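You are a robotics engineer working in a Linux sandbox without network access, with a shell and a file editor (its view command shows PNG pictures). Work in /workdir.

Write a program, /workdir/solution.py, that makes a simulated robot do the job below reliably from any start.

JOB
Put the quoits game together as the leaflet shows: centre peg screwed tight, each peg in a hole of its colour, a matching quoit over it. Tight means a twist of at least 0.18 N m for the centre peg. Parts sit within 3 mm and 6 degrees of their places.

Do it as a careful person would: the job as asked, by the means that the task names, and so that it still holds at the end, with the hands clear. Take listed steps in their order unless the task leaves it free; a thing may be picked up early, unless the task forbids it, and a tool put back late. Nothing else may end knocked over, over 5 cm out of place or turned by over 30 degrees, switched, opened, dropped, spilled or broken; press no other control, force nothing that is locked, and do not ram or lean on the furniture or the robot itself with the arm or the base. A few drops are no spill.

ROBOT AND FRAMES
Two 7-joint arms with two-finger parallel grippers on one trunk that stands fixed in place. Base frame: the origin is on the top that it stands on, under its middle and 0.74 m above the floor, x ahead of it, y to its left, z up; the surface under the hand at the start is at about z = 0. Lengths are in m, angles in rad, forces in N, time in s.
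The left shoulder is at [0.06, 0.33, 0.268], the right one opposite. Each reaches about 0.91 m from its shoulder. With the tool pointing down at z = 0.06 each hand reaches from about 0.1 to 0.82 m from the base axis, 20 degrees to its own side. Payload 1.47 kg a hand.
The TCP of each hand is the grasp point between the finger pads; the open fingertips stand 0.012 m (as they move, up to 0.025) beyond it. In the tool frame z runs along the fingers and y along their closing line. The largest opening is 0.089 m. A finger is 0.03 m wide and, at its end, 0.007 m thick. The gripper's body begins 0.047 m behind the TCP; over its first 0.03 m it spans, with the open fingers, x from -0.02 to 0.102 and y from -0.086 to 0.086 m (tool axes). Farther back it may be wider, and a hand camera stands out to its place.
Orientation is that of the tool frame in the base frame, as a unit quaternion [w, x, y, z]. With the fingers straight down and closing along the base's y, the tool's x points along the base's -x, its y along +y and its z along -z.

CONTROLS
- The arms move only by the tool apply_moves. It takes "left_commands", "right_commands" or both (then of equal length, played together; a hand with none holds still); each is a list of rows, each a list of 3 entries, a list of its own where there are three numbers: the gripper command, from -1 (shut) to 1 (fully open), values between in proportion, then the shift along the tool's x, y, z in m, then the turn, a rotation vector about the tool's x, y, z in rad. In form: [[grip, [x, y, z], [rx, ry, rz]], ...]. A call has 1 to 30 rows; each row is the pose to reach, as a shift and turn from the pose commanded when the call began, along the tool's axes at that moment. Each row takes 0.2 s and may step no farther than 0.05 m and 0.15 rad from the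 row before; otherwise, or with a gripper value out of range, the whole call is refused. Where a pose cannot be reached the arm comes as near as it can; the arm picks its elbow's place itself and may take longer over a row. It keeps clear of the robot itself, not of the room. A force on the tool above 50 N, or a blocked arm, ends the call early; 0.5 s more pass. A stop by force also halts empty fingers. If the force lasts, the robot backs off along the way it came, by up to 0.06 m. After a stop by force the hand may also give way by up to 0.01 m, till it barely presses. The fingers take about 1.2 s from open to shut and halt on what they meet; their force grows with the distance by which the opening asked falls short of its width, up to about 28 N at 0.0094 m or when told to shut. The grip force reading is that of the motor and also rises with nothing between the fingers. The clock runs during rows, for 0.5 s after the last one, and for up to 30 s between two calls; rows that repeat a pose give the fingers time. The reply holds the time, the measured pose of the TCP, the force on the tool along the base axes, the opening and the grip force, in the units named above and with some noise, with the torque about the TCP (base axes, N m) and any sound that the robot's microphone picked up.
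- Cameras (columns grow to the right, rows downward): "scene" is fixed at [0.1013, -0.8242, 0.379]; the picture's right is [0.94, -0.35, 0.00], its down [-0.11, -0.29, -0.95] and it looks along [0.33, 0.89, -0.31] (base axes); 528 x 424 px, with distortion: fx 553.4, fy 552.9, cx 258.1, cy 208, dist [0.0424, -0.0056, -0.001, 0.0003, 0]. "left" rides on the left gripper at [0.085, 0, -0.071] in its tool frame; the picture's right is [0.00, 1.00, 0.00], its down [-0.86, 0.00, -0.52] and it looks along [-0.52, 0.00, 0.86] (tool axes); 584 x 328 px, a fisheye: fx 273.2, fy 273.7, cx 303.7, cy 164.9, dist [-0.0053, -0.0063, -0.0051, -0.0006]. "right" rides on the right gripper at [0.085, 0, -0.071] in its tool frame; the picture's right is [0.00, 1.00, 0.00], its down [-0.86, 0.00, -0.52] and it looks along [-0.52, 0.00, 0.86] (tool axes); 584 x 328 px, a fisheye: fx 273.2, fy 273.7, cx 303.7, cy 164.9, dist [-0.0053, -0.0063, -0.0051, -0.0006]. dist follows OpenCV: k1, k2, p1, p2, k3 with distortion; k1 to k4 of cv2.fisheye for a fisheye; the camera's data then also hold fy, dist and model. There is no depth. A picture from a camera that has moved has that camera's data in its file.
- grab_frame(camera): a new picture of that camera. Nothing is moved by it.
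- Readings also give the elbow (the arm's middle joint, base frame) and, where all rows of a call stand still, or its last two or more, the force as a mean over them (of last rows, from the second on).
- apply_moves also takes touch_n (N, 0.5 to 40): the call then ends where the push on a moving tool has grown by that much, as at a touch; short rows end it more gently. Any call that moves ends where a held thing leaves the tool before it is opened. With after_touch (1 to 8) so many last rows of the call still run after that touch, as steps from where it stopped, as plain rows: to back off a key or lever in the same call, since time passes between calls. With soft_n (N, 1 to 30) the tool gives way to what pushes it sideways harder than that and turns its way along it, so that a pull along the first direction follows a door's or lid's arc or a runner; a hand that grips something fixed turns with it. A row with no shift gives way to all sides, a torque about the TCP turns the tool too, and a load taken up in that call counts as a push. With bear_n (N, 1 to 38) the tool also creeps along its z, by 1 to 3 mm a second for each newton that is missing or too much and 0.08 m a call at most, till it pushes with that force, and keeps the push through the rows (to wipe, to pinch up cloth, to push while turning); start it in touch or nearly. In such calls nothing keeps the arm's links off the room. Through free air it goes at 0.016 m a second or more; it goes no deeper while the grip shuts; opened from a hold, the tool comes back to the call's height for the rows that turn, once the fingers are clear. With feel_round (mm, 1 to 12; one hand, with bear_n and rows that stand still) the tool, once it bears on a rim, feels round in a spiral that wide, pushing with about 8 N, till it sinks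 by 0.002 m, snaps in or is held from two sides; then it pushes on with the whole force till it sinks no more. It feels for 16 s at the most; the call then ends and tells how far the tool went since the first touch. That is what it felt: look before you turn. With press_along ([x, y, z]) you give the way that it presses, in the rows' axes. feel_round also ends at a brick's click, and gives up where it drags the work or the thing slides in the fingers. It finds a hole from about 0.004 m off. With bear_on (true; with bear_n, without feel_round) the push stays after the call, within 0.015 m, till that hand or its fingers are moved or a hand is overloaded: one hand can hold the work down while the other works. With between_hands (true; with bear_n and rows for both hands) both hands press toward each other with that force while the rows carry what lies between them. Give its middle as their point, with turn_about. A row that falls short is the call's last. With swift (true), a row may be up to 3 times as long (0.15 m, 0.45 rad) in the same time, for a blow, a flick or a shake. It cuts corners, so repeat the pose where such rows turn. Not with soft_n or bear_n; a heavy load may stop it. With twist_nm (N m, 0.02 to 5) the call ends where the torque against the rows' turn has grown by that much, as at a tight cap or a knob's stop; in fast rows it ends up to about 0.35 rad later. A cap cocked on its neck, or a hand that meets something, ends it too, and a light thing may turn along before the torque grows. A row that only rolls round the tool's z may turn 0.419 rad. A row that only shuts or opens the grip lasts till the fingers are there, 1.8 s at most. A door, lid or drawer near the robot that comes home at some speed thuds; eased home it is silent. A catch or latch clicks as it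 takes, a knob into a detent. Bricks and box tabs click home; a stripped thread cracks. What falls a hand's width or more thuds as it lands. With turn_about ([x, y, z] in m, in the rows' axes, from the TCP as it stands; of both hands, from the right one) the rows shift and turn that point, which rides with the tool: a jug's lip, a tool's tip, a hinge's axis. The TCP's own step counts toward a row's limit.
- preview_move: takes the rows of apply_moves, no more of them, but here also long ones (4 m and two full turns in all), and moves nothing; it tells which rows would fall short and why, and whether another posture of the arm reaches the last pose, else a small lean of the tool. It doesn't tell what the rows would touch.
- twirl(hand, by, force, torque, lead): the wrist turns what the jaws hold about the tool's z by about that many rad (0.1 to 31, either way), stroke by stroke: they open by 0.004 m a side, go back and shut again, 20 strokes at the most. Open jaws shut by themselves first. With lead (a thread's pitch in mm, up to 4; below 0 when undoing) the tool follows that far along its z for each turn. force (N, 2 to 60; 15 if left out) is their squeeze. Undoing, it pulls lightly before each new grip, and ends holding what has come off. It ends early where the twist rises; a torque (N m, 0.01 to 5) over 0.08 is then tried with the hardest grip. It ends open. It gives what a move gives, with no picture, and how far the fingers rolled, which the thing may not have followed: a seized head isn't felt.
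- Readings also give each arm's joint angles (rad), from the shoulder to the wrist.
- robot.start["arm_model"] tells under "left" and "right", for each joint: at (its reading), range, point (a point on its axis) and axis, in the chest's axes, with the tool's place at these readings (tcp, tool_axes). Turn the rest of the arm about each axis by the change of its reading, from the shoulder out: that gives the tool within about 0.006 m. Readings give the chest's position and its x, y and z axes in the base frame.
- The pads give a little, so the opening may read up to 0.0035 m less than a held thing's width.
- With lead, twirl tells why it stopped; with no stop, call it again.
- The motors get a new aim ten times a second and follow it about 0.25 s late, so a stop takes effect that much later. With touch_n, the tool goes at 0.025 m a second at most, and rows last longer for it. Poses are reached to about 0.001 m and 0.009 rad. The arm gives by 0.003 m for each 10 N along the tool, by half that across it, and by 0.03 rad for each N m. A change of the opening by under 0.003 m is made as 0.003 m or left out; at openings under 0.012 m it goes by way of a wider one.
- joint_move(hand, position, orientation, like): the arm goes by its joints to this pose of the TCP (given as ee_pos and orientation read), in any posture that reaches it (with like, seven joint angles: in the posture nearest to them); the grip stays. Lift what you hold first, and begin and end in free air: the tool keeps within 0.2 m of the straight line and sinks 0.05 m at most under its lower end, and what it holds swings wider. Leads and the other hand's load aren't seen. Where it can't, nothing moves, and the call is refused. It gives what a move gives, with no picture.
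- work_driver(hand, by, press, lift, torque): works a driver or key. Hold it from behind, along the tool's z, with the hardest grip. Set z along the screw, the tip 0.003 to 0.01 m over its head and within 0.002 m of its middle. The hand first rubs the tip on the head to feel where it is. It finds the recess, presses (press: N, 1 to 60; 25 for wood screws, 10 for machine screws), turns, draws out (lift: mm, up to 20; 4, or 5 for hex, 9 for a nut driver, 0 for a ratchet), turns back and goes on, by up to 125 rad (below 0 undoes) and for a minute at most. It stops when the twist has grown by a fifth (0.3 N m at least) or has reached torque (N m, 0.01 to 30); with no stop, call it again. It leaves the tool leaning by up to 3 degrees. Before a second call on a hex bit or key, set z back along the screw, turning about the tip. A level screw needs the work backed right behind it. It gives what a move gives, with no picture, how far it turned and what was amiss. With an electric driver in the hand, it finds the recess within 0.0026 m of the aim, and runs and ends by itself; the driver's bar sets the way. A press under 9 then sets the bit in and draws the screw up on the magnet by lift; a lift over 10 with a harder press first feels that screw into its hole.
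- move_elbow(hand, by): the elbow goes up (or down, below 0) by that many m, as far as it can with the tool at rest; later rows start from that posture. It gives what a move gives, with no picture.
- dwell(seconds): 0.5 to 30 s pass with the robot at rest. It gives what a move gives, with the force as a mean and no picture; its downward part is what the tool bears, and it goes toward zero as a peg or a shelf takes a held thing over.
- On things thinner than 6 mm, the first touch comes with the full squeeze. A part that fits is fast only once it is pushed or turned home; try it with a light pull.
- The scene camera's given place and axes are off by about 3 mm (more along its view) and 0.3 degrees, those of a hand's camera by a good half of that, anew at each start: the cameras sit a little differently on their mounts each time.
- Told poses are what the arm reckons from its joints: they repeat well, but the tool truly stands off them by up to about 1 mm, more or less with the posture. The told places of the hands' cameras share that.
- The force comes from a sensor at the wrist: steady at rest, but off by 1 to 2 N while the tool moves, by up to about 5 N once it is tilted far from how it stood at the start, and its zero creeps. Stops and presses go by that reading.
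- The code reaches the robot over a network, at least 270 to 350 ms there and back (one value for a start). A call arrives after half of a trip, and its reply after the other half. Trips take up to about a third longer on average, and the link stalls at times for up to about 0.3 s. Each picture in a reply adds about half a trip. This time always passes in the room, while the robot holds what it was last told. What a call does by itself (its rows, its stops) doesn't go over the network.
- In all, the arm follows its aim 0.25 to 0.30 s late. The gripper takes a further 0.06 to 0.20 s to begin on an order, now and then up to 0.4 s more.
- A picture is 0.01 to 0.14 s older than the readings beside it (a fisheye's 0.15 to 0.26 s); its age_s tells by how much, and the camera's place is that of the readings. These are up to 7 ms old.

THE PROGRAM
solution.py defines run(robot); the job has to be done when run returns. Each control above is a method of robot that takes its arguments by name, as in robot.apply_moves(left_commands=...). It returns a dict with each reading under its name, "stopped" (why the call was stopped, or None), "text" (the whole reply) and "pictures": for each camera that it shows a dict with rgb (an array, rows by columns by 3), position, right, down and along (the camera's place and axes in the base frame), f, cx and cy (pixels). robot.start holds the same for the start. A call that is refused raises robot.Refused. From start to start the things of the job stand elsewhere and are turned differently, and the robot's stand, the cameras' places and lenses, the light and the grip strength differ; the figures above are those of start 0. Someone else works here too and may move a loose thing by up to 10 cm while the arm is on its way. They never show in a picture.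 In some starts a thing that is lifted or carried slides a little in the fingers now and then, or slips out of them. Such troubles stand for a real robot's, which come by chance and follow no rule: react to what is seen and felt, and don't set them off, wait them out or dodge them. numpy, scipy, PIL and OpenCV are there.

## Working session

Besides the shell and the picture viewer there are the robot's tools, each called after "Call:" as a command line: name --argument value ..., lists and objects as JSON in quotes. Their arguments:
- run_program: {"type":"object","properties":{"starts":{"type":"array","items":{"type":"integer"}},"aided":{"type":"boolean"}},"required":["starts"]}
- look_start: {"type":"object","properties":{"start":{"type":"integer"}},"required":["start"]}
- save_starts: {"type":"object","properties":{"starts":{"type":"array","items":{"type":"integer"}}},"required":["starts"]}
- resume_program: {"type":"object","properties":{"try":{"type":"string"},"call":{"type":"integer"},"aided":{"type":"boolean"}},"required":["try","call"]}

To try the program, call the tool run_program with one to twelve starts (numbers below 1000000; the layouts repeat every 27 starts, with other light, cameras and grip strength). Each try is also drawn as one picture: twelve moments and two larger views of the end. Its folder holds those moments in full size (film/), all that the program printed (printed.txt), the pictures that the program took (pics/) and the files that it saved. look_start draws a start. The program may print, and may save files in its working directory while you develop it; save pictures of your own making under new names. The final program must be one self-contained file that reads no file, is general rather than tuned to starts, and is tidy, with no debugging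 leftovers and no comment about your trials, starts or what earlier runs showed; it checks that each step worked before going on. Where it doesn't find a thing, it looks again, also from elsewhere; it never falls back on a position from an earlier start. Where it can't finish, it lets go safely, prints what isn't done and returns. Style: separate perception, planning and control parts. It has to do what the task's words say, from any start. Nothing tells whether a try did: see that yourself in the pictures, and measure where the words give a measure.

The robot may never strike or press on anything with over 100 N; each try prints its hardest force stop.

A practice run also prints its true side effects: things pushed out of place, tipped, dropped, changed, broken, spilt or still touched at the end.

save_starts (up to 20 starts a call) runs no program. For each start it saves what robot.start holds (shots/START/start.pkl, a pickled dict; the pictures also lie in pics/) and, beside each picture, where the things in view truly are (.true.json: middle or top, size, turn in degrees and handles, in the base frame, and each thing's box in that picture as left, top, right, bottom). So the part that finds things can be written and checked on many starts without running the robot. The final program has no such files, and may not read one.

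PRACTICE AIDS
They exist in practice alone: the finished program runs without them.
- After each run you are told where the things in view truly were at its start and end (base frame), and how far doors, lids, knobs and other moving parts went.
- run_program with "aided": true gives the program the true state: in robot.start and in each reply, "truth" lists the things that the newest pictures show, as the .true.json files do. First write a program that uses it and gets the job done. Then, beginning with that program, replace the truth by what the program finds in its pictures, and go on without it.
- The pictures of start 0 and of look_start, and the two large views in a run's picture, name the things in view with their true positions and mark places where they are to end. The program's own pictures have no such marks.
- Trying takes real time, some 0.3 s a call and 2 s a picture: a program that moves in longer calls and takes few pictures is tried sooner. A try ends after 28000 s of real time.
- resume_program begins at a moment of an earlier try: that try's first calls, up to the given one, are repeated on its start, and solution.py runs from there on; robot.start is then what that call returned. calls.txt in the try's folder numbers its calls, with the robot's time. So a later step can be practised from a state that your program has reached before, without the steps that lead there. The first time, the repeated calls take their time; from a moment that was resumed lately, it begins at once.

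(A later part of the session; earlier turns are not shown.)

```bash
cd /workdir; cat src/60_plan.py src/70_site.py
```

```text
# =============================================================================
# PLANNING
# =============================================================================

# ---- Grips ------------------------------------------------------------------

WIDTH = {"bar": BAR[1], "quoit": 2 * QUOIT_TUBE, "peg": 2 * PEG_RADIUS, "centre peg": 2 * CENTRE_RADIUS}
OPENING = {"bar": 0.066, "quoit": 0.032, "peg": 0.038, "centre peg": 0.046}
RELEASE = {"bar": 0.058, "quoit": 0.021, "peg": 0.032, "centre peg": 0.04}
PALM = 0.047  # how far behind the TCP the gripper's body begins
LIFT = 0.105
STROKE = 4.4  # how far the wrist turns the centre peg at a time
NO_BALLS = np.zeros((0, 4))


def opening_for(part):
    return RELEASE[part.kind] if on_the_cross(part) else OPENING[part.kind]


def holds(part, gap):
    """Whether shut fingers at this opening have the part between them; the pads give a little."""
    return -0.0045 < gap - WIDTH[part.kind] < (0.0065 if part.kind == "quoit" else 0.003)


def centred(part, planned, tool):
    """The grip once the shutting fingers have centred and squared the part."""
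    error = inverse(tool) @ nearest_same(part, part.pose, tool @ planned) @ inverse(planned)
    return shift(error[0, 3], 0, error[2, 3]) @ turn(y=rotvec(error)[1]) @ planned


def resting_pose(part):
    """The pose into which a part settles when it is let go of."""
    x, y, z = part.pose[:3, 3]
    if part.lying:
        return lying_pose(part, *part.middle[:2], np.arctan2(part.pose[1, 2], part.pose[0, 2]))
    levels = {"bar": [0.0], "peg": [0.0, BAR[2] - TENON_LENGTH]}.get(part.kind, [0.0, BAR[2]])
    return flat_pose(x, y, heading(part.pose), min(levels, key=lambda level: abs(level - z)))


def low_grip(part, pose, point, yaw, degrees):
    """Fingers on a part that lies on the table, their lowest corner just clear of it."""
    pitch, tip = np.radians(degrees), finger_reach(WIDTH[part.kind])
    axes = tool_down(yaw, pitch)
    x, y, _ = point - carry(axes, [-0.016 * np.clip(degrees / 45, -1, 1), 0, tip])
    return inverse(shift(x, y, 0.002 + tip * np.cos(pitch) + 0.016 * abs(np.sin(pitch))) @ axes) @ pose


def wall_radius(degrees):
    """From a held quoit's middle to that of the fingers; the more upright the inner pad, the longer the chord it spans."""
    return QUOIT_RADIUS - 0.0022 + 0.0012 * ramp(abs(degrees), 0, 45)


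def grips_of(part):
    """Ways to hold a part, as (cost, the part's pose in the tool frame), the cheapest first."""
    if part.kind == "bar":  # beside the middle, which has to stay free for the other bar
        grips = [(far + facing + tilt, low_grip(part, shift(), np.array([x, 0, 0]), yaw, degrees))
                 for x, far in ((-0.045, 0), (-0.07, 1.5)) for yaw, facing in ((0, 0), (np.pi, 0.6))
                 for degrees, tilt in ((0, 0), (22, 0.4), (-22, 0.8), (40, 1.2))]
    elif part.kind == "quoit":  # by its wall, tilted so that the hand passes beside the peg
        grips = [(cost, low_grip(part, shift(), np.array([0, side * wall_radius(degrees), 0]), 0, degrees))
                 for degrees, cost in ((50, 0), (58, 0.6), (35, 0.8), (0, 0.9), (20, 1.0), (-22, 1.4)) for side in (1, -1)]
    elif part.lying:  # from the head's side, so that it can be stood up
        pose = lying_pose(part)
        grips = [(cost, low_grip(part, pose, carry(pose, [0, 0, 0.64 * part.rod[1]]), yaw, degrees))
                 for yaw, degrees, cost in ((np.pi, 45, 0), (np.pi, 55, 0.3), (np.pi, 35, 0.6),
                                            (np.pi, 0, 1), (0, 0, 1), (0, 35, 1.5))]
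    else:
        grips = [(cost, inverse(shift(z=0.07) @ tool_down(0, np.radians(degrees)) @ shift(z=-0.007)))
                 for degrees, cost in ((0, 0), (18, 0.7), (-18, 1.0), (36, 1.6), (-36, 2.2))]
    return sorted(grips, key=lambda grip: grip[0])


def shows_fit(part, grip):
    """Whether the camera looks steeply enough on the upper bar's hole to bring it over the stud."""
    return part.name != "upper bar" or unit(carry(inverse(grip), EYE) - BAR[2] * UP)[2] > 0.48


def same_poses(part, pose):
    """The poses in which a part looks the same as in this one."""
    count = 2 if part.kind == "bar" else 1 if part.at(pose).lying else 24
    return pose @ flat_poses([[0, 0]], np.arange(count) * 2 * np.pi / count)


class HoleSearch:
    """The odds on where a hole is, round its measured place, after the touches that missed it."""

    def __init__(self):
        steps = np.linspace(-0.003, 0.003, 31)
        self.offsets = lattice(steps, steps, [0])[:, :2].reshape(31, 31, 2)
        self.odds = (1 + np.sum(self.offsets ** 2, axis=-1) / 0.0009 ** 2) ** -2

    def missed(self, offset):
        self.odds *= 0.15 + 0.85 * ramp(np.linalg.norm(self.offsets - offset, axis=-1), 0.0003, 0.0007)

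    def best(self):
        return self.offsets.reshape(-1, 2)[np.argmax(ndimage.gaussian_filter(self.odds, 2.0))]


def gap_between(centres, radii, others, other_radii):
    """Least gap between each of a stack of sphere sets and another set, or the same stack of sets."""
    squares = (np.sum(centres ** 2, axis=-1)[..., None] + np.sum(others ** 2, axis=-1)[..., None, :]
               - 2 * centres @ np.swapaxes(others, -1, -2))
    return np.min(np.sqrt(np.maximum(squares, 0)) - radii[:, None] - other_radii, axis=(-2, -1))


# ---- Postures and paths -----------------------------------------------------

PARK_SHAPES = ((-0.45, 0, 1.25, 0, 2.1, 0), (0.2, 0, 0.75, 0, 1.5, 0), (-0.3, 0, 1.8, 0, 1.6, 0))  # joints 2 to 7
LEVERS = np.array([0.8, 0.8, 0.5, 0.6, 0.3, 0.35, 0.2])  # how far the arm may move for each radian of a joint
AT_REST = 0.15  # an arm whose joints are this close to a rest, in all, stays as it is


class Space:
    """The room that one arm has: solids, spheres of the other arm, the table and the arm itself."""
    LINK_MARGIN = 0.01

    def __init__(self, arm, solids, spheres):
        self.arm, self.solids, self.spheres = arm, solids, spheres
        self.bounds = [np.abs(s.pose[:3, :3]) @ s.half + s.rounding for s in solids]

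    def room_for(self, centres, radii):
        room = np.full(len(centres), 0.05)
        low, high = (centres - radii[:, None]).min(axis=1), (centres + radii[:, None]).max(axis=1)
        for solid, bound in zip(self.solids, self.bounds):
            near = np.all((low - 0.05 < solid.pose[:3, 3] + bound) & (high + 0.05 > solid.pose[:3, 3] - bound), axis=1)
            if near.any():
                room[near] = np.minimum(room[near], np.min(solid.distance(centres[near]) - radii, axis=1))
        return np.minimum(room, gap_between(centres, radii, self.spheres[:, :3], self.spheres[:, 3]))

    def hand_room(self, poses, tool_balls):
        """Clearance of the hand alone; its fingertips may come down to the table."""
        centres = tool_balls[:, :3] @ poses[:, :3, :3].transpose(0, 2, 1) + poses[:, None, :3, 3]
        floor = np.min(centres[..., 2] - 1.15 * tool_balls[:, 3], axis=1) + 0.0005
        own = self.arm.link_balls[self.arm.ball_link == 0]
        room = np.minimum(self.room_for(centres, tool_balls[:, 3]), gap_between(centres, tool_balls[:, 3], own[:, :3], own[:, 3]))
        return np.minimum(room, np.where(floor > 0, floor + 0.012, floor))

    def arm_room(self, postures, tool_balls):
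        """Clearance of the links from everything, and of the hand from the links."""
        centres, radii = self.arm.spheres(postures, tool_balls)
        link = np.r_[self.arm.ball_link, np.full(len(tool_balls), 7)]
        moving, outer, inner = (link > 1) & (link < 7), link > 4, link < 3
        own = gap_between(centres[:, outer], radii[outer], centres[:, inner], radii[inner])
        floor = np.min(centres[:, moving, 2] - radii[moving], axis=1)
        return np.min([own, floor, self.room_for(centres[:, moving], radii[moving])], axis=0) - self.LINK_MARGIN

    def room(self, postures, tool_balls):
        postures = np.atleast_2d(postures)
        return np.minimum(self.arm_room(postures, tool_balls), self.hand_room(self.arm.tool(postures), tool_balls))


class CarryingSpace(Space):
    """A space in which the hand also keeps low and over the open table, where a thing that slips can be picked up."""

    def __init__(self, space, table):
        super().__init__(space.arm, space.solids, space.spheres)
        self.table = table

    def room(self, postures, tool_balls):
        points = self.arm.tool(postures)[:, :3, 3]
        return np.min([super().room(postures, tool_balls), self.table.openness(points, 0.08), 0.32 - points[:, 2]], axis=0)


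def awkwardness(arm, postures):
    """Cost of postures: a swung elbow, a flipped or straight wrist, a stretched arm, joints near their stops."""
    _, _, twist, elbow, wrist, bend, roll = postures.T
    to_stop = np.minimum(postures - arm.limits[:, 0], arm.limits[:, 1] - postures)
    return (0.7 * twist ** 2 + 0.2 * wrist ** 2 + 0.04 * roll ** 2 + 1.5 * (bend < 0) + 2 * ramp(elbow, 1.2, 0.55)
            + 2 * ramp(np.abs(bend), 0.45, 0.1) + np.sum(ramp(to_stop, 0.45, 0.1), axis=1))


def waypoints(arm, ends, random, count):
    """Postures to try on the way between two others: these two raised or drawn in, then ever more unlike ones."""
    poses = arm.tool(ends)
    for rise, draw in ((0.05, 0), (0.12, 0), (0.05, 0.3), (0.22, 0)):
        moved = poses.copy()
        moved[:, :3, 3] += rise * UP + draw * (arm.shoulder - poses[:, :3, 3]) * [1, 1, 0]
        postures, missing = arm.follow(ends, moved)
        yield from postures[missing < 0.02]
    for spread in np.linspace(0.5, 2.0, count):
        posture = ends[0] + random.uniform(-0.1, 1.1) * (ends[1] - ends[0])
        posture += spread * random.normal([0, -0.25, 0, -0.1, 0, 0.2, 0], [0.3, 0.35, 0.15, 0.4, 0.3, 0.4, 0.5])
        if random.uniform(0.6, 2.4) < spread:
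            posture[1:6] = random.normal([-0.5, 0, 1.6, 0, 1.5], [0.3, 0.3, 0.6, 0.6, 0.5])
        yield posture


def find_path(space, start, goal, tool_balls, random, tries):
    """Postures between which the arm can go straight, in its joints, from start to goal.

    Trees of free routes grow from both ends until they meet. Close to the ends less clearance will do.
    """
    arm, ends = space.arm, np.array([start, goal])
    end_room = np.minimum(space.room(ends, tool_balls) - 0.002, 0.02)
    end_balls = arm.spheres(ends, tool_balls)[0]

    def advance(a, b):
        """How far the straight way is free, as a share."""
        count = int(np.abs(b - a) @ LEVERS / 0.025) + 2
        for first in range(0, count, 20):
            postures = np.linspace(a, b, count)[first:first + 20]
            from_ends = np.linalg.norm(arm.spheres(postures, tool_balls)[0][:, None] - end_balls, axis=-1).max(axis=-1)
            needed = np.minimum(np.min(end_room + 0.12 * np.maximum(from_ends - 0.03, 0), axis=1), 0.02)
            blocked = np.flatnonzero(space.room(postures, tool_balls) <= needed)
            if len(blocked):
                return max(first + blocked[0] - 3, 0) / count
        return 1.0

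    def grow(tree, target):
        route = tree[np.argmin(np.linalg.norm((np.array([route[-1] for route in tree]) - target) * LEVERS, axis=1))]
        share = advance(route[-1], target)
        if share:
            tree.append(route + [route[-1] + share * (target - route[-1])])
        return share

    def straightened(route):
        last = next(k for k in reversed(range(len(route))) if k == 1 or advance(route[0], route[k]) == 1)
        return [route[last]] + (straightened(route[last:]) if last < len(route) - 1 else [])

    if advance(start, goal) == 1:
        return [goal]
    trees = [[start]], [[goal]]
    for k, target in enumerate(waypoints(arm, ends, random, tries)):
        if arm.within_limits(target) and grow(trees[k % 2], target) and grow(trees[1 - k % 2], trees[k % 2][-1][-1]) == 1:
            return straightened(trees[0][-1] + trees[1][-1][-2::-1])
    return None


def legs_of(arm, start, goal):
    """Splits a joint move so that on each leg the tool stays near its straight line."""
    points = arm.tool(np.linspace(start, goal, 9))[:, :3, 3]
    strays = np.linalg.norm(points - np.linspace(points[0], points[-1], 9), axis=1).max()
    if strays < 0.1 and points[:, 2].min() > min(points[[0, -1], 2]) - 0.025:
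        return [goal]
    return legs_of(arm, start, (start + goal) / 2) + legs_of(arm, (start + goal) / 2, goal)


@dataclass
class Reach:
    """A way for a hand to come straight down to a pose."""
    hand: str
    contact: np.ndarray
    lift: float
    posture: np.ndarray  # above the contact pose by `lift`
    trail: np.ndarray  # the postures from there on, of which the other arm has to keep clear
    tool_balls: np.ndarray
    cost: float
    grip: np.ndarray = None


def other_hand(hand):
    return HANDS[hand == "left"]


def cheapest(reaches):
    return min((reach for reach in reaches if reach), key=lambda reach: reach.cost, default=None)


class Planner:
    """Plans moves among `parts`, from the arms' present `postures`; it keeps both lists by reference."""

    def __init__(self, arms, room, parts, postures):
        self.arms, self.room, self.parts, self.postures = arms, room, parts, postures
        self.fixtures = mast_solids() + room.solids() + [s for arm in arms.values() for s in foot_solids(arm)]
        self.attempt, self.failures = None, []  # the contact pose tried last, and those that went wrong
        self.random = np.random.default_rng(0)
        self.parks = {hand: np.vstack([self.parks_of(hand, shape) for shape in PARK_SHAPES]) for hand in HANDS}

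    def parks_of(self, hand, shape):
        """Rests of one shape to which the arm can turn freely from above the table."""
        arm = self.arms[hand]
        parks = np.array([[yaw, *shape] for yaw in np.linspace(-2.8, 2.8, 33)])
        runs, _ = ndimage.label(self.space(hand, []).room(parks, hand_balls(FULL_GAP)) > 0.025)
        distances = np.linalg.norm(arm.tool(parks)[:, :3, 3] - self.room.table[:3, 3], axis=1)
        return parks[(runs > 0) & (runs == runs[np.argmin(distances + 9 * (runs == 0))])]

    def space(self, hand, parts, other_posture=None):
        """Without a posture, only the column of the other arm counts."""
        other = self.arms[other_hand(hand)]
        if other_posture is None:
            spheres = np.vstack([other.link_balls[other.ball_link == 0], balls(other.shoulder - [[0, 0, 0.06], [0, 0, 0]], 0.07)])
        else:
            centres, radii = other.spheres(other_posture, hand_balls(FULL_GAP))
            spheres = np.c_[centres[0], radii + 0.005]
        return Space(self.arms[hand], self.fixtures + [s for part in parts for s in part.solids()], spheres)

    def avoid_last_attempt(self):
        if self.attempt is not None:
            self.failures.append(self.attempt)
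        self.attempt = None

    def others(self, part):
        return [other for other in self.parts if other is not part]

    def parks_beside(self, hand, trail, tool_balls):
        """Rests for the other arm that are clear of these postures, the best first: its present one, if that will do."""
< truncated lines 297-339 >
...          ways = [[shift(z=height) @ contact for height in np.linspace(0, lift, 3)]]
                ways += [[contact @ turn(z=roll) for roll in np.linspace(0, side * spin, 7)] for side in (1, -1) if spin]
                trails = [self.trail(space, postures[k], way, empty) for way in ways]
                if all(trail is not None for trail in trails) and self.parks_beside(hand, np.vstack(trails), laden):
                    tight = ramp(space.arm_room(np.vstack(trails), empty).min(), 0.02, 0)
                    best = cheapest([best, Reach(hand, contact, lift, trails[0][-1], np.vstack(trails), laden, totals[k] + tight)])
        return best

    @staticmethod
    def trail(space, posture, poses, tool_balls):
        """The postures that the arm passes when its rows lead through these poses, if it has room."""
        trail = []
        for pose in poses:
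            (reached,), missing = space.arm.follow(posture, pose)
            if missing[0] > 0.001 or (trail and np.abs(reached - posture)[:6].max() > 0.7):
                return None
            posture = reached
            trail.append(posture)
        trail = np.array(trail)
        fine = space.arm.within_limits(trail).all() and trail[:, 3].min() > 0.55 and space.room(trail, tool_balls).min() > 0
        return trail if fine else None

    def picking(self, hand, part, grip, parts=None):
        reach = self.reach(hand, same_poses(part, part.pose) @ inverse(grip), 0.0, (opening_for(part), WIDTH[part.kind]),
                           self.others(part) if parts is None else parts, moved_balls(grip, part.balls()),
                           (LIFT,) if on_the_cross(part) else (LIFT, 0.06))
        return reach and replace(reach, grip=grip)

    def placing(self, hand, part, grip, goals, parts=None, spin=0.0, lift=LIFT):
        poses = np.concatenate([same_poses(part, goal) for goal in goals])
        reach = self.reach(hand, poses @ inverse(grip), 0.0, (RELEASE[part.kind],),
                           self.others(part) if parts is None else parts, moved_balls(grip, part.balls()), (lift,), spin)
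        return reach and replace(reach, grip=grip)

    def turning(self, peg, parts=None):
        """The way to hold the centre peg from above with room for a whole stroke."""
        return cheapest(self.placing(hand, peg, grips_of(peg)[0][1], [peg.pose], parts, STROKE / 2) for hand in HANDS)

    def transfer(self, part, goals, hands=HANDS, parts=None, fitting=True):
        """The best way to take a part with which the same hand can bring it to one of the goals."""
        best = None
        for cost, grip in grips_of(part):
            for hand in hands if shows_fit(part, grip) or not fitting else ():
                if best and best.cost < cost + (2.0 if part.kind == "quoit" else 0.5):
                    return best
                pick = self.picking(hand, part, grip, parts)
                place = pick and self.placing(hand, part, grip, goals, parts)
                if place:
                    trail = self.whole_trail(pick, place)
                    best = cheapest([best, replace(pick, cost=cost + pick.cost + place.cost, trail=trail)])
        return best

    def whole_trail(self, pick, place):
        """As much of a transfer as the other arm can keep clear of in one rest."""
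        both = np.vstack([pick.trail, place.trail])
        for trail in (np.vstack([both, np.linspace(pick.posture, place.posture, 7)]), both):
            if self.parks_beside(pick.hand, trail, pick.tool_balls):
                return trail
        return pick.trail

    def still_fits(self, reach, contact, part, tool_balls):
        """Whether a reach also serves for a contact pose that a closer look has corrected."""
        change = inverse(reach.contact) @ contact
        if np.linalg.norm(change[:3, 3]) > 0.025 or np.linalg.norm(rotvec(change)) > 0.2:
            return False
        way = np.array([shift(z=height) @ contact for height in np.linspace(0, reach.lift, 6)])
        return self.space(reach.hand, self.others(part)).hand_room(way, tool_balls).min() > 0

    def picking_cost(self, hand, part):
        """What it costs this hand to take the part, with only tall neighbours in the way."""
        tall = [other for other in self.others(part) if other.kind in ("peg", "holder")]
        best = np.inf
        for cost, grip in grips_of(part):
            reach = cost + 0.5 < best and self.picking(hand, part, grip, tall)
            if reach:
                best = min(best, cost + reach.cost)
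        return best

    def viewing(self, target, height, avoid=()):
        """A pose from which a hand's camera has a free view of a point, unlike the eyes in `avoid`."""
        poses, costs = [], []
        for yaw in np.arange(12) * np.pi / 6:
            for pitch, cost in ((0.35, 0), (0.15, 0.6), (0.55, 0.6), (0, 1.3), (0.75, 1.4), (-0.25, 2.2), (1.15, 2.4)):
                for distance in (height, 1.4 * height):
                    poses.append(shift(*target) @ tool_down(yaw, pitch) @ shift(*-(EYE + distance * GAZE)))
                    costs.append(cost + 2 * (distance / height - 1))
        poses, costs = np.array(poses), np.array(costs)
        eyes = poses[:, :3, :3] @ EYE + poses[:, :3, 3]
        sight = eyes[:, None] + np.linspace(0, 0.85, 12)[:, None] * (target - eyes[:, None])
        for eye in avoid:
            costs = costs + 4 * ramp(np.linalg.norm(eyes - eye, axis=1), 0.15, 0.03)
        reaches = []
        for hand in HANDS:
            arm = self.arms[hand]
            columns = arm.link_balls[arm.ball_link < 2]
            free = np.minimum(self.space(hand, []).room_for(sight, np.zeros(12)),
                              gap_between(sight, np.zeros(12), columns[:, :3], columns[:, 3])) > 0.012
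            if free.any():
                reaches.append(self.reach(hand, poses[free], costs[free], (FULL_GAP,), self.parts, lifts=(0.0,)))
        return cheapest(reaches)

    def path(self, hand, goal, gap, load, parts):
        """The legs of a free way to a posture."""
        start, tool_balls = self.postures[hand], np.vstack([hand_balls(gap), load])
        free = self.space(hand, parts, self.postures[other_hand(hand)])
        searches = [(CarryingSpace(free, self.room), 300)] * bool(len(load)) + [(free, 1500)]
        for space, tries in searches if free.room(goal, tool_balls)[0] > -0.003 else ():
            path = find_path(space, start, goal, tool_balls, self.random, tries)
            if path:
                return [leg for a, b in zip([start] + path, path) for leg in legs_of(self.arms[hand], a, b)]
        raise NoWay(f"the {hand} arm finds no free way")
# ---- Where to build, and where to put things aside --------------------------

def footprint():
    """Discs that cover the finished game, seen from above."""
    arm = np.array([[0.05, 0, 0, 0.03], [HOLE_OFFSET, 0, 0, QUOIT_RADIUS + QUOIT_TUBE]])
    return np.vstack([moved_balls(turn(z=quarter * np.pi / 2), arm) for quarter in range(4)])


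def plan_gap(poses, spheres, others):
    """Gap, seen from above, between `spheres` at each of the poses and other spheres."""
    centres = spheres[:, :3] @ poses[:, :3, :3].transpose(0, 2, 1) + poses[:, None, :3, 3]
    return gap_between(centres[..., :2], spheres[:, 3], others[:, :2], others[:, 3])


def fixed_shadow(planner):
    """Discs that cover the robot's feet and the leaflet."""
    leaflet = balls(lattice(np.linspace(-0.18, 0.18, 9), [-0.065, 0, 0.065], [0]), 0.04)
    return np.vstack([balls([[0, 0, 0], [-0.06, 0, 0]], 0.07), moved_balls(planner.room.leaflet, leaflet)]
                     + [balls(arm.shoulder, 0.1) for arm in planner.arms.values()])


def in_the_way(site, part):
    """Whether a loose part has to go before the bars can be laid. The upper bar only has to let the lower one in."""
    if part.name == "lower bar" or part.kind == "peg" and not part.lying:
        return False
    needed = part.balls() if part.kind == "bar" else footprint()
    return plan_gap(site[None], needed, part.placed_balls())[0] < 0.012


def table_places(planner, inset, cell=0.025):
    places = lattice(np.arange(-0.4, 0.9, cell), np.arange(-1.0, 1.0, cell), [0])
    return places[planner.room.inset(places) > inset]


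def strain(planner, hand, points):
    """Cost of working at points with the fingers straight down: none at a comfortable distance."""
    shoulder = planner.arms[hand].shoulder[:2]
    distance = np.linalg.norm(points[..., :2] - shoulder, axis=-1)
    way = points[..., None, :2] + np.linspace(0, 0.8, 8)[:, None] * (shoulder - points[..., None, :2])
    past_mast = np.linalg.norm(way - [-0.08, 0], axis=-1).min(axis=-1)
    return (4 * ramp(distance, 0.33, 0.2) ** 2 + 4 * ramp(distance, 0.56, 0.73) ** 2 + 2 * ramp(past_mast, 0.17, 0.08)
            + 20 * ((distance < 0.2) | (distance > 0.72)))


def site_trouble(planner, site, peg_hands, holder):
    """Cost of the moves at a site, or infinity if a step cannot be done there."""
    game = finished_game(site)
    total = 0.0
    for count, part in reversed(list(enumerate(game))):
        there = holder + (game[:count] if part.kind != "peg" else [p for p in game[:7] if p is not part])
        grips = grips_of(part)[:{"bar": 4, "quoit": 2}.get(part.kind, 1)]
        spin = STROKE / 2 if part.kind == "centre peg" else 0.0
        reach = cheapest(planner.placing(hand, part, grip, [part.pose], there, spin)
                         for hand in (peg_hands if part.kind == "peg" else HANDS) for _, grip in grips)
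        if not reach:
            return np.inf
        total += reach.cost
    return total


def choose_site(planner):
    """The pose of the lower bar at which the game is built with the fewest and easiest moves."""
    parts = [part for part in planner.parts if part.kind != "holder"]
    holder = [part for part in planner.parts if part.kind == "holder"]
    lower = next(part for part in parts if part.name == "lower bar")
    effort = {part: {hand: planner.picking_cost(hand, part) for hand in HANDS} for part in parts}
    sites = np.concatenate([lower.pose[None], flat_poses(table_places(planner, 0.16), np.arange(6) * np.pi / 12)])
    fixed = np.vstack([fixed_shadow(planner)] + [part.placed_balls() for part in holder])
    room = plan_gap(sites, footprint(), fixed)
    costs = 3 * ramp(room, 0.1, 0.01) ** 2 + 2 * ramp(planner.room.inset(sites[:, :3, 3]), 0.22, 0.16) + 100 * (room < 0.01)
    costs[1:] += 2.0
    holes = circle(HOLE_OFFSET, count=4) @ sites[:, :3, :3].transpose(0, 2, 1) + sites[:, None, :3, 3]
    at_holes = {hand: strain(planner, hand, holes).mean(axis=1) for hand in HANDS}
    at_middle = {hand: strain(planner, hand, sites[:, :3, 3]) for hand in HANDS}
    for part in parts:
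        work = at_holes if part.kind in ("peg", "quoit") else at_middle
        direct = np.min([work[hand] + min(effort[part][hand], 30) for hand in HANDS], axis=0)
        passed_on = np.minimum(*work.values()) + min(*effort[part].values(), 30) + (25 if part.kind == "peg" else 3)
        costs += np.minimum(direct, passed_on)
        if part is not lower and part.kind != "peg":
            gap = plan_gap(sites, footprint(), part.placed_balls())
            costs += 2.5 * (gap < 0.02) + 0.7 * ramp(gap, 0.06, 0.02)
    peg_hands = [hand for hand in HANDS if all(effort[part][hand] < np.inf for part in parts if part.kind == "peg")] or HANDS
    best, best_cost = None, np.inf
    for _ in range(30):
        k = np.argmin(costs)
        if costs[k] + 3 > best_cost or costs[k] == np.inf:
            break
        site = sites[k]
        if k and abs(wrap(heading(site) - heading(lower.pose), np.pi)) > np.pi / 4:
            site = site @ turn(z=np.pi / 2)
        total = costs[k] + 0.4 * site_trouble(planner, site, peg_hands, holder)
        if total < best_cost:
            best, best_cost = site, total
        turned = np.abs(wrap(np.arctan2(sites[:, 1, 0], sites[:, 0, 0]) - heading(site), np.pi / 2))
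        costs[(np.linalg.norm(sites[:, :2, 3] - site[:2, 3], axis=1) < 0.04) & (turned < 0.3)] = np.inf
    if best is None:
        raise Trouble("there is no place on the table at which both arms can build the game")
    return best


def free_spots(planner, part, site, hands, upright=False):
    """Poses on the bare table, clear of the game's place, at which these hands can work on a part."""
    places = table_places(planner, 0.07)
    local = lying_pose(part) if part.is_rod and not upright else np.eye(4)
    turns = 1 if part.kind == "quoit" or upright else 12
    poses = flat_poses(places, np.arange(turns) * (np.pi if part.kind == "bar" else 2 * np.pi) / turns, local)
    taken = np.vstack([fixed_shadow(planner), moved_balls(site, footprint())] + [p.placed_balls() for p in planner.others(part)])
    middles = poses[:, :3, :3] @ carry(inverse(part.pose), part.middle) + poses[:, :3, 3]
    costs = sum(strain(planner, hand, middles) for hand in hands) + np.linalg.norm(middles - part.middle, axis=1)
    costs += 0.5 * np.linalg.norm(middles - site[:3, 3], axis=1) + 30 * (np.linalg.norm((middles - part.middle)[:, :2], axis=1) < 0.04)
    poses, middles, costs = (array[costs < 25] for array in (poses, middles, costs))
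    room = plan_gap(poses, part.balls(), taken) if len(poses) else np.zeros(0)
    ends = part.balls()[:, :3] @ poses[:, :3, :3].transpose(0, 2, 1) + poses[:, None, :3, 3]
    costs += 3 * ramp(room, 0.08, 0.02) ** 2 + np.where((room > 0.02) & (planner.room.inset(ends).min(axis=1) > 0.04), 0, np.inf)
    for _ in range(12):
        if not len(costs) or costs.min() == np.inf:
            return
        best = np.argmin(costs)
        yield poses[best]
        costs[np.linalg.norm(middles - middles[best], axis=1) < 0.05] = np.inf


def stopover(planner, part, site, goals):
    """The way to take a part and a spot to bring it to, from which it can go on to one of the goals, if any.

    A peg is stood up there; if it lies too awkwardly for that, it is laid where this can be done next.
    """
    def goes_on(placed, hand):
        if placed.lying:
            return planner.picking(hand, placed, grips_of(placed)[0][1], planner.others(part))
        return not goals or planner.transfer(placed, goals, [hand], planner.others(part))

    points = np.array([goal[:3, 3] for goal in goals] or [part.middle])
    costs = {(taker, bringer): planner.picking_cost(taker, part) + strain(planner, bringer, points).min() + (taker != bringer)
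             for taker in HANDS for bringer in HANDS}
    for upright in (True, False) if part.lying else (part.is_rod,):
        for taker, bringer in sorted((pair for pair in costs if costs[pair] < 25), key=costs.get):
            for spot in free_spots(planner, part, site, {taker, bringer}, upright):
                reach = planner.transfer(part, [spot], [taker], fitting=False)
                if reach and goes_on(part.at(spot), bringer):
                    return reach, spot
    return None
```

```bash
cd /workdir; cat src/80_body.py src/85_work.py
```

```text
# =============================================================================
# CONTROL
# =============================================================================

# ---- Plain moves ------------------------------------------------------------

class Body:
    """The robot: its newest readings, its cameras and its hands."""

    def __init__(self, robot):
        self.robot, self.readings, self.postures = robot, {}, {}
        self.arms = {name: Arm(robot.start, name) for name in HANDS}
        self.hands = {name: Hand(self, name) for name in HANDS}
        self.mounts = {camera: np.eye(4) for camera in robot.start["pictures"]}
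        self.note(robot.start)

    def note(self, reply):
        self.readings.update(reply)
        self.postures.update({name: np.array(self.readings[f"{name}_joint angles"]) for name in HANDS})

    def command(self, control, **arguments):
        """Calls one of the robot's controls; returns why it was stopped, or None."""
        try:
            reply = getattr(self.robot, control)(**arguments)
        except self.robot.Refused as refusal:
            raise NoWay(f"a move was refused ({refusal})") from refusal
        self.note(reply)
        return reply["stopped"]

    def view(self, camera, picture=None):
        """A new picture, or the given one, with the robot itself left out."""
        view = View(picture or self.robot.grab_frame(camera=camera)["pictures"][camera], self.mounts[camera])
        for name, arm in self.arms.items():
            centres, radii = arm.spheres(self.postures[name], hand_balls(self.hands[name].gap))
            view.hide(np.c_[centres[0], radii])
        view.hide(mast_balls())
        return view

    def look_round(self):
        """Views from both hand cameras while the wrists roll through most of a turn."""
        wrists = {name: self.postures[name][6] * self.arms[name].signs[6] for name in HANDS}
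        steps = {name: -np.copysign(min(1.56, (abs(wrist) + 2.85) / 3), wrist) for name, wrist in wrists.items()}
        views = {name: [] for name in HANDS}
        for _ in range(3):
            rows = {f"{name}_commands": self.hands[name].rows(np.zeros(3), steps[name] * UP, 4) for name in HANDS}
            self.command("apply_moves", twist_nm=1.5, **rows)
            for name in HANDS:
                views[name].append(self.view(name))
        return views


class Hand:
    """One arm's readings and moves. Moves that are not meant to touch anything fail if they are stopped."""

    def __init__(self, body, name):
        self.body, self.name, self.grip_order = body, name, 1.0

    def reading(self, what):
        return self.body.readings[f"{self.name}_{what}"]

    @property
    def pose(self):
        pose = shift(*self.reading("ee_pos"))
        pose[:3, :3] = Rotation.from_quat(np.roll(self.reading("orientation"), -1)).as_matrix()
        return pose

    @property
    def posture(self):
        return self.body.postures[self.name]

    @property
    def gap(self):
        return self.reading("finger_gap")

    def rows(self, way, twist, count):
        """Even steps to a shift and turn along the tool's axes, and a row of rest."""
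        shares = np.minimum(np.arange(1, count + 2) / count, 1)
        return [[self.grip_order, (share * way).tolist(), (share * twist).tolist()] for share in shares]

    def play(self, way, twist, count, **options):
        return self.body.command("apply_moves", **{f"{self.name}_commands": self.rows(way, twist, count)}, **options)

    def go(self, pose, step, **options):
        relative = inverse(self.pose) @ pose
        way, twist = relative[:3, 3], rotvec(relative)
        count = int(max(np.linalg.norm(way) / step, np.linalg.norm(twist) / 0.1)) + 1
        return self.play(way, twist, min(count, 29), **options)

    def expect_free(self, stopped):
        if stopped:
            raise Trouble(f"the {self.name} arm was {stopped}")

    def move(self, pose):
        self.expect_free(self.go(pose, 0.025))

    def rise(self, height):
        self.move(shift(z=height) @ self.pose)

    def feel_toward(self, pose, force=5.0, step=0.005):
        """Goes toward a pose; returns whether it touched something on the way."""
        return bool(self.go(pose, step, touch_n=force))

    def roll(self, angle, step, **options):
        return self.play(np.zeros(3), angle * UP, int(abs(angle) / step) + 1, **options)

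    def order_gap(self, gap):
        self.grip_order = float(np.clip(2 * gap / FULL_GAP - 1, -1, 1))

    def set_gap(self, gap):
        self.order_gap(gap)
        self.play(np.zeros(3), np.zeros(3), 1)

    def swing(self, posture, splits=3):
        """Goes straight in the joints to a posture; in shorter legs if the robot won't go there in one."""
        pose = self.body.arms[self.name].tool(posture)[0]
        orientation = np.roll(Rotation.from_matrix(pose[:3, :3]).as_quat(), 1)
        try:
            self.expect_free(self.body.command("joint_move", hand=self.name, position=pose[:3, 3].tolist(),
                                               orientation=orientation.tolist(), like=posture.tolist()))
        except NoWay:
            if not splits:
                raise
            self.swing((self.posture + posture) / 2, splits - 1)
            self.swing(posture, splits - 1)
# ---- Checked steps ----------------------------------------------------------

# Height of a part's own frame while it still stands on what it has to go into, and once it is in.
RIM = {"bar": STUD_TOP - BAR[2] / 2, "centre peg": STUD_TOP, "peg": BAR[2]}
HOME = {"bar": 0.0, "centre peg": BAR[2] + 0.004, "peg": BAR[2] - TENON_LENGTH}
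TWIST_WANTED, TWIST_ENOUGH = 0.27, 0.22


class Worker:
    """Looks, takes, carries and fits parts, and checks each of these steps."""

    def __init__(self, body, scene):
        self.body, self.scene = body, scene
        self.planner = Planner(body.arms, scene.room, scene.parts, body.postures)
        self.hand = body.hands["right"]
        self.grip = self.first_grip = None  # the held part's pose in the tool frame: now, and when it was taken

    # -- Getting there

    def swing(self, hand, posture):
        held, load = self.scene.held, NO_BALLS
        if held:
            held.pose = self.hand.pose @ self.grip
            load = moved_balls(self.grip, held.balls()) if hand is self.hand else NO_BALLS
        parts = self.planner.others(held) if hand is self.hand else self.scene.parts
        for leg in self.planner.path(hand.name, posture, hand.gap, load, parts):
            hand.swing(leg)
            self.check_hold()

    def travel(self, reach):
        """Puts the other arm to rest and brings the hand above the contact pose."""
        hand = self.body.hands[reach.hand]
        self.planner.attempt = reach.contact
        self.make_room(hand, reach.trail, reach.tool_balls)
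        self.hand = hand
        try:
            self.swing(hand, reach.posture)
        except NoWay:
            self.make_room(hand, np.vstack([np.linspace(hand.posture, reach.posture, 7), reach.trail]), reach.tool_balls)
            self.swing(hand, reach.posture)

    def make_room(self, hand, trail, tool_balls):
        """Takes the other arm out of a hand's way; the hand itself gives way for that if it has to."""
        other = self.body.hands[other_hand(hand.name)]
        parks = self.planner.parks_beside(hand.name, trail, tool_balls)
        try:
            self.rest(other, parks)
        except NoWay:
            if not parks:
                raise
            self.rest(hand, self.planner.parks_beside(other.name, np.linspace(other.posture, parks[0], 5), hand_balls(FULL_GAP)))
            self.rest(other, parks)

    def rest(self, hand, parks):
        for park in parks[:9:3]:
            with suppress(NoWay):
                if np.abs(hand.posture - park).sum() > AT_REST:
                    self.swing(hand, park)
                return
        raise NoWay(f"the {hand.name} arm finds no way to a rest")

    def lift_clear(self):
        """Straight up, until the fingers and what they hold are above the pegs."""
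        lowest = self.hand.pose[2, 3] - 0.03
        if self.scene.held:
            lowest = min(lowest, moved_balls(self.hand.pose @ self.grip, self.scene.held.balls())[:, 2].min() - 0.01)
        if lowest < 0.1:
            self.hand.feel_toward(shift(z=min(0.125 - lowest, 0.125)) @ self.hand.pose, 15.0)

    # -- Looking

    def look(self):
        return self.body.view(self.hand.name)

    def look_at(self, point, height, avoid=()):
        reach = self.planner.viewing(point, height, avoid=avoid)
        if reach:
            self.travel(reach)
        return reach and self.look()

    def seek(self, views=()):
        """Looks from more and more places until all parts are found."""
        scene, visited = self.scene, []
        first = [] if views else [part.middle * [1, 1, 0] for part in scene.missing]
        if not views:
            self.body.command("dwell", seconds=2.0)  # what has fallen has to come to rest
        views = list(views) or [self.look()]
        for _ in range(14):
            known = [part for part in scene.parts if part.is_rod or part.kind == "quoit"] if first else []
            hints = scene.take_stock([view.without(known) for view in views])
            if not set(scene.missing) - {scene.holder}:
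                return
            for point in first + hints:
                if all(np.linalg.norm(point - other) > 0.1 for other in visited):
                    visited.append(point)
                    view = self.look_at(point, 0.3)
                    if view:
                        views.append(view)
                        break
        raise Trouble("not found: " + ", ".join(part.name for part in scene.missing))

    def check_hold(self):
        part = self.scene.held
        if part and not holds(part, self.hand.gap):
            part.pose, self.scene.held = self.hand.pose @ self.grip, None
            self.scene.lose(part)
            raise Trouble(f"the {part.name} slipped out of the fingers")

    def measure_grip(self, view):
        """Finds the held part in a picture; returns whether it shows there."""
        tool, part = self.hand.pose, self.scene.held
        part.pose = tool @ self.grip
        if part.kind == "quoit":
            view = view.without([other for other in self.scene.built if other.is_rod])
            support, found = find_quoit_in_hand(view, part, tool, self.hand.reading("grip_force"))
        else:
            support, found = find_in_hand(view, part, tool)
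        seen = support > (0.28 if part.kind == "quoit" else 0.4)
        if seen:
            self.grip, part.pose = inverse(tool) @ found.pose, found.pose
        return seen

    def measure_fit(self, seat):
        """Measures the seat close up, and the held part too, unless it is a peg, which doesn't show against its disc."""
        view, part = self.look(), self.scene.held
        part.pose = self.hand.pose @ self.grip
        if part.kind != "peg":
            self.measure_grip(view)
        if not self.scene.sees_seat(view, seat):
            raise Trouble(f"the {seat.bar.name} is not seen under the {part.name}")

    def correct_depth(self, height):
        """Takes a touch as the measure of how deep the held part sits in the fingers: it is at this height."""
        tool = self.hand.pose
        self.grip = inverse(tool) @ along_sight(carry(tool, EYE), tool @ self.grip, np.zeros(3), height)

    # -- Taking and letting go

    def take(self, part, reach):
        """Picks a part up. Returns False, with an empty hand, if it has been moved since the plan was made."""
        self.body.hands[reach.hand].set_gap(opening_for(part))
        self.travel(reach)
        hand = self.hand
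        if part not in self.scene.track(self.look(), part):
            self.scene.lose(part)
            raise Trouble(f"the {part.name} is not where it was seen")
        contact = nearest_same(part, part.pose, reach.contact @ reach.grip) @ inverse(reach.grip)
        if not self.planner.still_fits(reach, contact, part, hand_balls(opening_for(part))):
            return False
        hand.move(shift(z=reach.lift) @ contact)
        if hand.feel_toward(contact) and hand.pose[2, 3] > contact[2, 3] + 0.003:
            raise Trouble(f"the fingers met something on their way down to the {part.name}")
        hand.set_gap(0.0)
        if not holds(part, hand.gap):
            hand.set_gap(opening_for(part))
            hand.rise(reach.lift)
            self.scene.track(self.look(), part)
            raise Trouble(f"the fingers did not close on the {part.name}")
        self.scene.held = part
        self.grip = self.first_grip = centred(part, reach.grip, hand.pose)
        hand.rise(reach.lift)
        self.check_hold()
        return True

    def let_go(self):
        part, hand = self.scene.held, self.hand
        part.pose, self.scene.held = resting_pose(part.at(hand.pose @ self.grip)), None
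        hand.set_gap(RELEASE[part.kind])
        hand.rise(LIFT)

    def aim(self, pose, height=0.0):
        """The tool's pose that brings the held part `height` above a pose like this one."""
        return shift(z=height) @ nearest_same(self.scene.held, pose, self.hand.pose @ self.grip) @ inverse(self.grip)

    def offset(self, pose):
        """Where the held part is, counted from a pose."""
        return (self.hand.pose @ self.grip - pose)[:3, 3]

    def bring(self, seats):
        """Carries the held part to above the handiest of the seats, and returns that seat."""
        part = self.scene.held
        for _ in range(4):
            reach = self.planner.placing(self.hand.name, part, self.grip, [seat.pose for seat in seats])
            if not reach:
                break
            self.travel(reach)
            seat = min(seats, key=lambda seat: apart(seat.pose, reach.contact @ self.grip))
            view = self.look()
            gripped = self.measure_grip(view)
            self.scene.track(view)
            if seat.bar and not (self.scene.sees_seat(view, seat) and gripped):
                self.planner.avoid_last_attempt()
            elif self.planner.still_fits(reach, self.aim(seat.pose), part, hand_balls(RELEASE[part.kind])):
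                self.hand.move(self.aim(seat.pose, LIFT))
                return seat
        raise Trouble(f"the {part.name} cannot be brought to its place")

    def lower_to(self, pose, height):
        """Lowers the held part to above a pose; returns whether it touched something before."""
        touched = self.hand.feel_toward(self.aim(pose, height), 4.0)
        self.check_hold()
        return touched

    def hover(self, pose, height):
        """Brings the held part exactly above a pose; the joints stick a little, so this may take a few moves."""
        for _ in range(3):
            self.hand.feel_toward(self.aim(pose, height), 6.0, 0.004)
            if np.hypot(*self.offset(pose)[:2]) < 0.0005:
                return

    def touch_down(self, pose, height):
        touched = self.hand.feel_toward(self.aim(pose, height), 2.5, 0.0012)
        self.check_hold()
        return touched

    def set_down(self, pose):
        """Lowers the held part until it rests on the table, and lets go."""
        touched = self.lower_to(pose, 0.007) or self.touch_down(pose, -0.03)
        if not touched or self.offset(pose)[2] > (0.03 if self.scene.held.is_rod else 0.012):
            self.lift_clear()
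            self.scene.track(self.look())
            raise Trouble(f"the {self.scene.held.name} does not come to rest on the table")
        self.grip = inverse(self.hand.pose) @ shift(z=-self.offset(pose)[2]) @ self.hand.pose @ self.grip
        self.let_go()

    def give_up_hold(self):
        """Lowers the held part right where it is until it touches something, and lets go."""
        part = self.scene.held
        self.hand.feel_toward(shift(z=-self.hand.pose[2, 3]) @ self.hand.pose, 4.0)
        self.let_go()
        self.scene.lose(part)

    # -- Fitting

    def lay_over_peg(self, seat):
        """Lowers the held quoit onto the bar, and lets go once it lies round the peg's axis."""
        seat = replace(seat, local=shift(-0.0004 * np.sign(seat.local[0, 3])) @ seat.local)  # safe from the bar's end
        if self.lower_to(seat.pose, 0.012) and self.offset(seat.pose)[2] > 0.025:
            raise Trouble(f"the {self.scene.held.name} met something on its way down")
        self.measure_fit(seat)
        for _ in range(3):
            self.hover(seat.pose, 0.004)
            if not self.touch_down(seat.pose, -0.008):
                raise Trouble(f"the {self.scene.held.name} found nothing to rest on")
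            self.correct_depth(seat.pose[2, 3])
            self.measure_fit(seat)
            if np.hypot(*self.offset(seat.pose)[:2]) < 0.001:
                break
        self.let_go()

    def insert(self, seat):
        """Brings the held part into its seat and lets go. After a few misses it is lifted and measured anew."""
        search = HoleSearch()
        for _ in range(5):
            if self.feel_for_hole(seat, search):
                return self.let_go()
            self.hand.feel_toward(shift(z=LIFT - self.offset(seat.pose)[2]) @ self.hand.pose, 15.0)
            self.check_hold()
            self.measure_grip(self.look())
            self.hand.move(self.aim(seat.pose, LIFT))
        raise Trouble(f"the {self.scene.held.name} does not go into its place")

    def feel_for_hole(self, seat, search):
        """A few light touches round the hole; returns whether the held part has gone all the way in."""
        kind, level = self.scene.held.kind, seat.pose[2, 3]
        rim, home = RIM[kind] - level, HOME[kind] - level
        if self.lower_to(seat.pose, rim + 0.007):
            if self.offset(seat.pose)[2] > rim + 0.025:
                raise Trouble(f"the {self.scene.held.name} met something on its way down")
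            self.correct_depth(RIM[kind])
            return False
        self.measure_fit(seat)
        for _ in range(4):
            target = shift(*search.best()) @ seat.pose
            self.hover(target, rim + 0.003)
            self.touch_down(target, home - 0.004)
            height = self.offset(seat.pose)[2]
            if height < rim - 0.004:
                return self.press_home(seat, home)
            self.correct_depth(RIM[kind] + 0.3 * (height - rim))
            if height > rim + 0.002:
                break
            self.measure_fit(seat)
            search.missed(self.offset(seat.pose)[:2])
        return False

    def press_home(self, seat, home):
        """Pushes on a part that has entered its hole, and turns it to and fro while it sticks."""
        hand = self.hand
        for yaw in (0.0, 0.02, -0.04, 0.06, -0.08):
            place = (hand.pose @ self.grip)[:3, 3]
            if yaw:
                hand.go(shift(*place) @ turn(z=yaw) @ shift(*-place) @ hand.pose, 0.002)
            hand.feel_toward(shift(z=home - 0.005 - self.offset(seat.pose)[2]) @ hand.pose, 6.0, 0.002)
            self.check_hold()
            if self.offset(seat.pose)[2] < home + 0.003:
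                return True
        return False

    def confirm(self, seat, view):
        """Whether the picture shows the seat's part in its place; one that lies beside it counts as loose again."""
        if not self.scene.sees_seat(view, seat):
            return False
        support, found = self.scene.find_seated(view, seat)
        if support > 0.45 and not is_in_place(view, seat, found):
            seat.part.pose, seat.part = resting_pose(found), None
            raise Trouble(f"the {found.name} does not sit right")
        return support > 0.45

    def screw_tight(self):
        """Turns the centre peg home stroke by stroke. Pressing down keeps the cross from turning along."""
        peg, seat = self.scene.centre, self.scene.seats[2]
        reach = self.planner.turning(peg)
        if not reach:
            raise Trouble("no hand has room to turn the centre peg")
        self.body.hands[reach.hand].set_gap(OPENING[peg.kind])
        self.travel(reach)
        hand = self.hand
        if not {self.scene.lower, self.scene.upper} & set(self.scene.track(self.look(), self.scene.lower)):
            raise Trouble("the cross is not where it was seen")

        def middle():
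            return shift(*(seat.pose - reach.contact @ reach.grip)[:3, 3]) @ reach.contact

        def take_hold(roll):
            hand.expect_free(hand.roll(roll - rotvec(inverse(middle()) @ hand.pose)[2], 0.4))
            self.scene.track(self.look(), self.scene.lower)
            hand.feel_toward(middle() @ turn(z=roll))
            hand.set_gap(0.0)
            if not holds(peg, hand.gap):
                hand.set_gap(OPENING[peg.kind])
                raise Trouble("the fingers did not close on the centre peg")

        def open_up():
            hand.order_gap(RELEASE[peg.kind])
            hand.play(-0.005 * UP, np.zeros(3), 1)
            hand.set_gap(RELEASE[peg.kind])

        hand.move(shift(z=LIFT) @ middle())
        if hand.feel_toward(middle()):
            raise Trouble("the fingers met something on their way down to the centre peg")
        twist = 0.0
        for _ in range(10):
            take_hold(-STROKE / 2)
            stiff = hand.roll(STROKE, 0.25, bear_n=9, twist_nm=0.12)
            open_up()
            if stiff:
                take_hold(0.0)
                twist = self.tighten()
                open_up()
                if twist >= TWIST_ENOUGH:
                    break
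        hand.rise(LIFT)
        if twist < TWIST_ENOUGH:
            raise Trouble(f"the centre peg took a twist of only {twist:.2f} N m")

    def tighten(self):
        """Turns on in small steps; returns the highest twist that the peg took."""
        zero, twists = self.hand.reading("moment")[2], []
        while len(twists) < 14 and max(twists, default=0) < TWIST_WANTED:
            self.hand.roll(0.04, 0.025, bear_n=8)
            twists.append(self.hand.reading("moment")[2] - zero)
        return max(twists)
```

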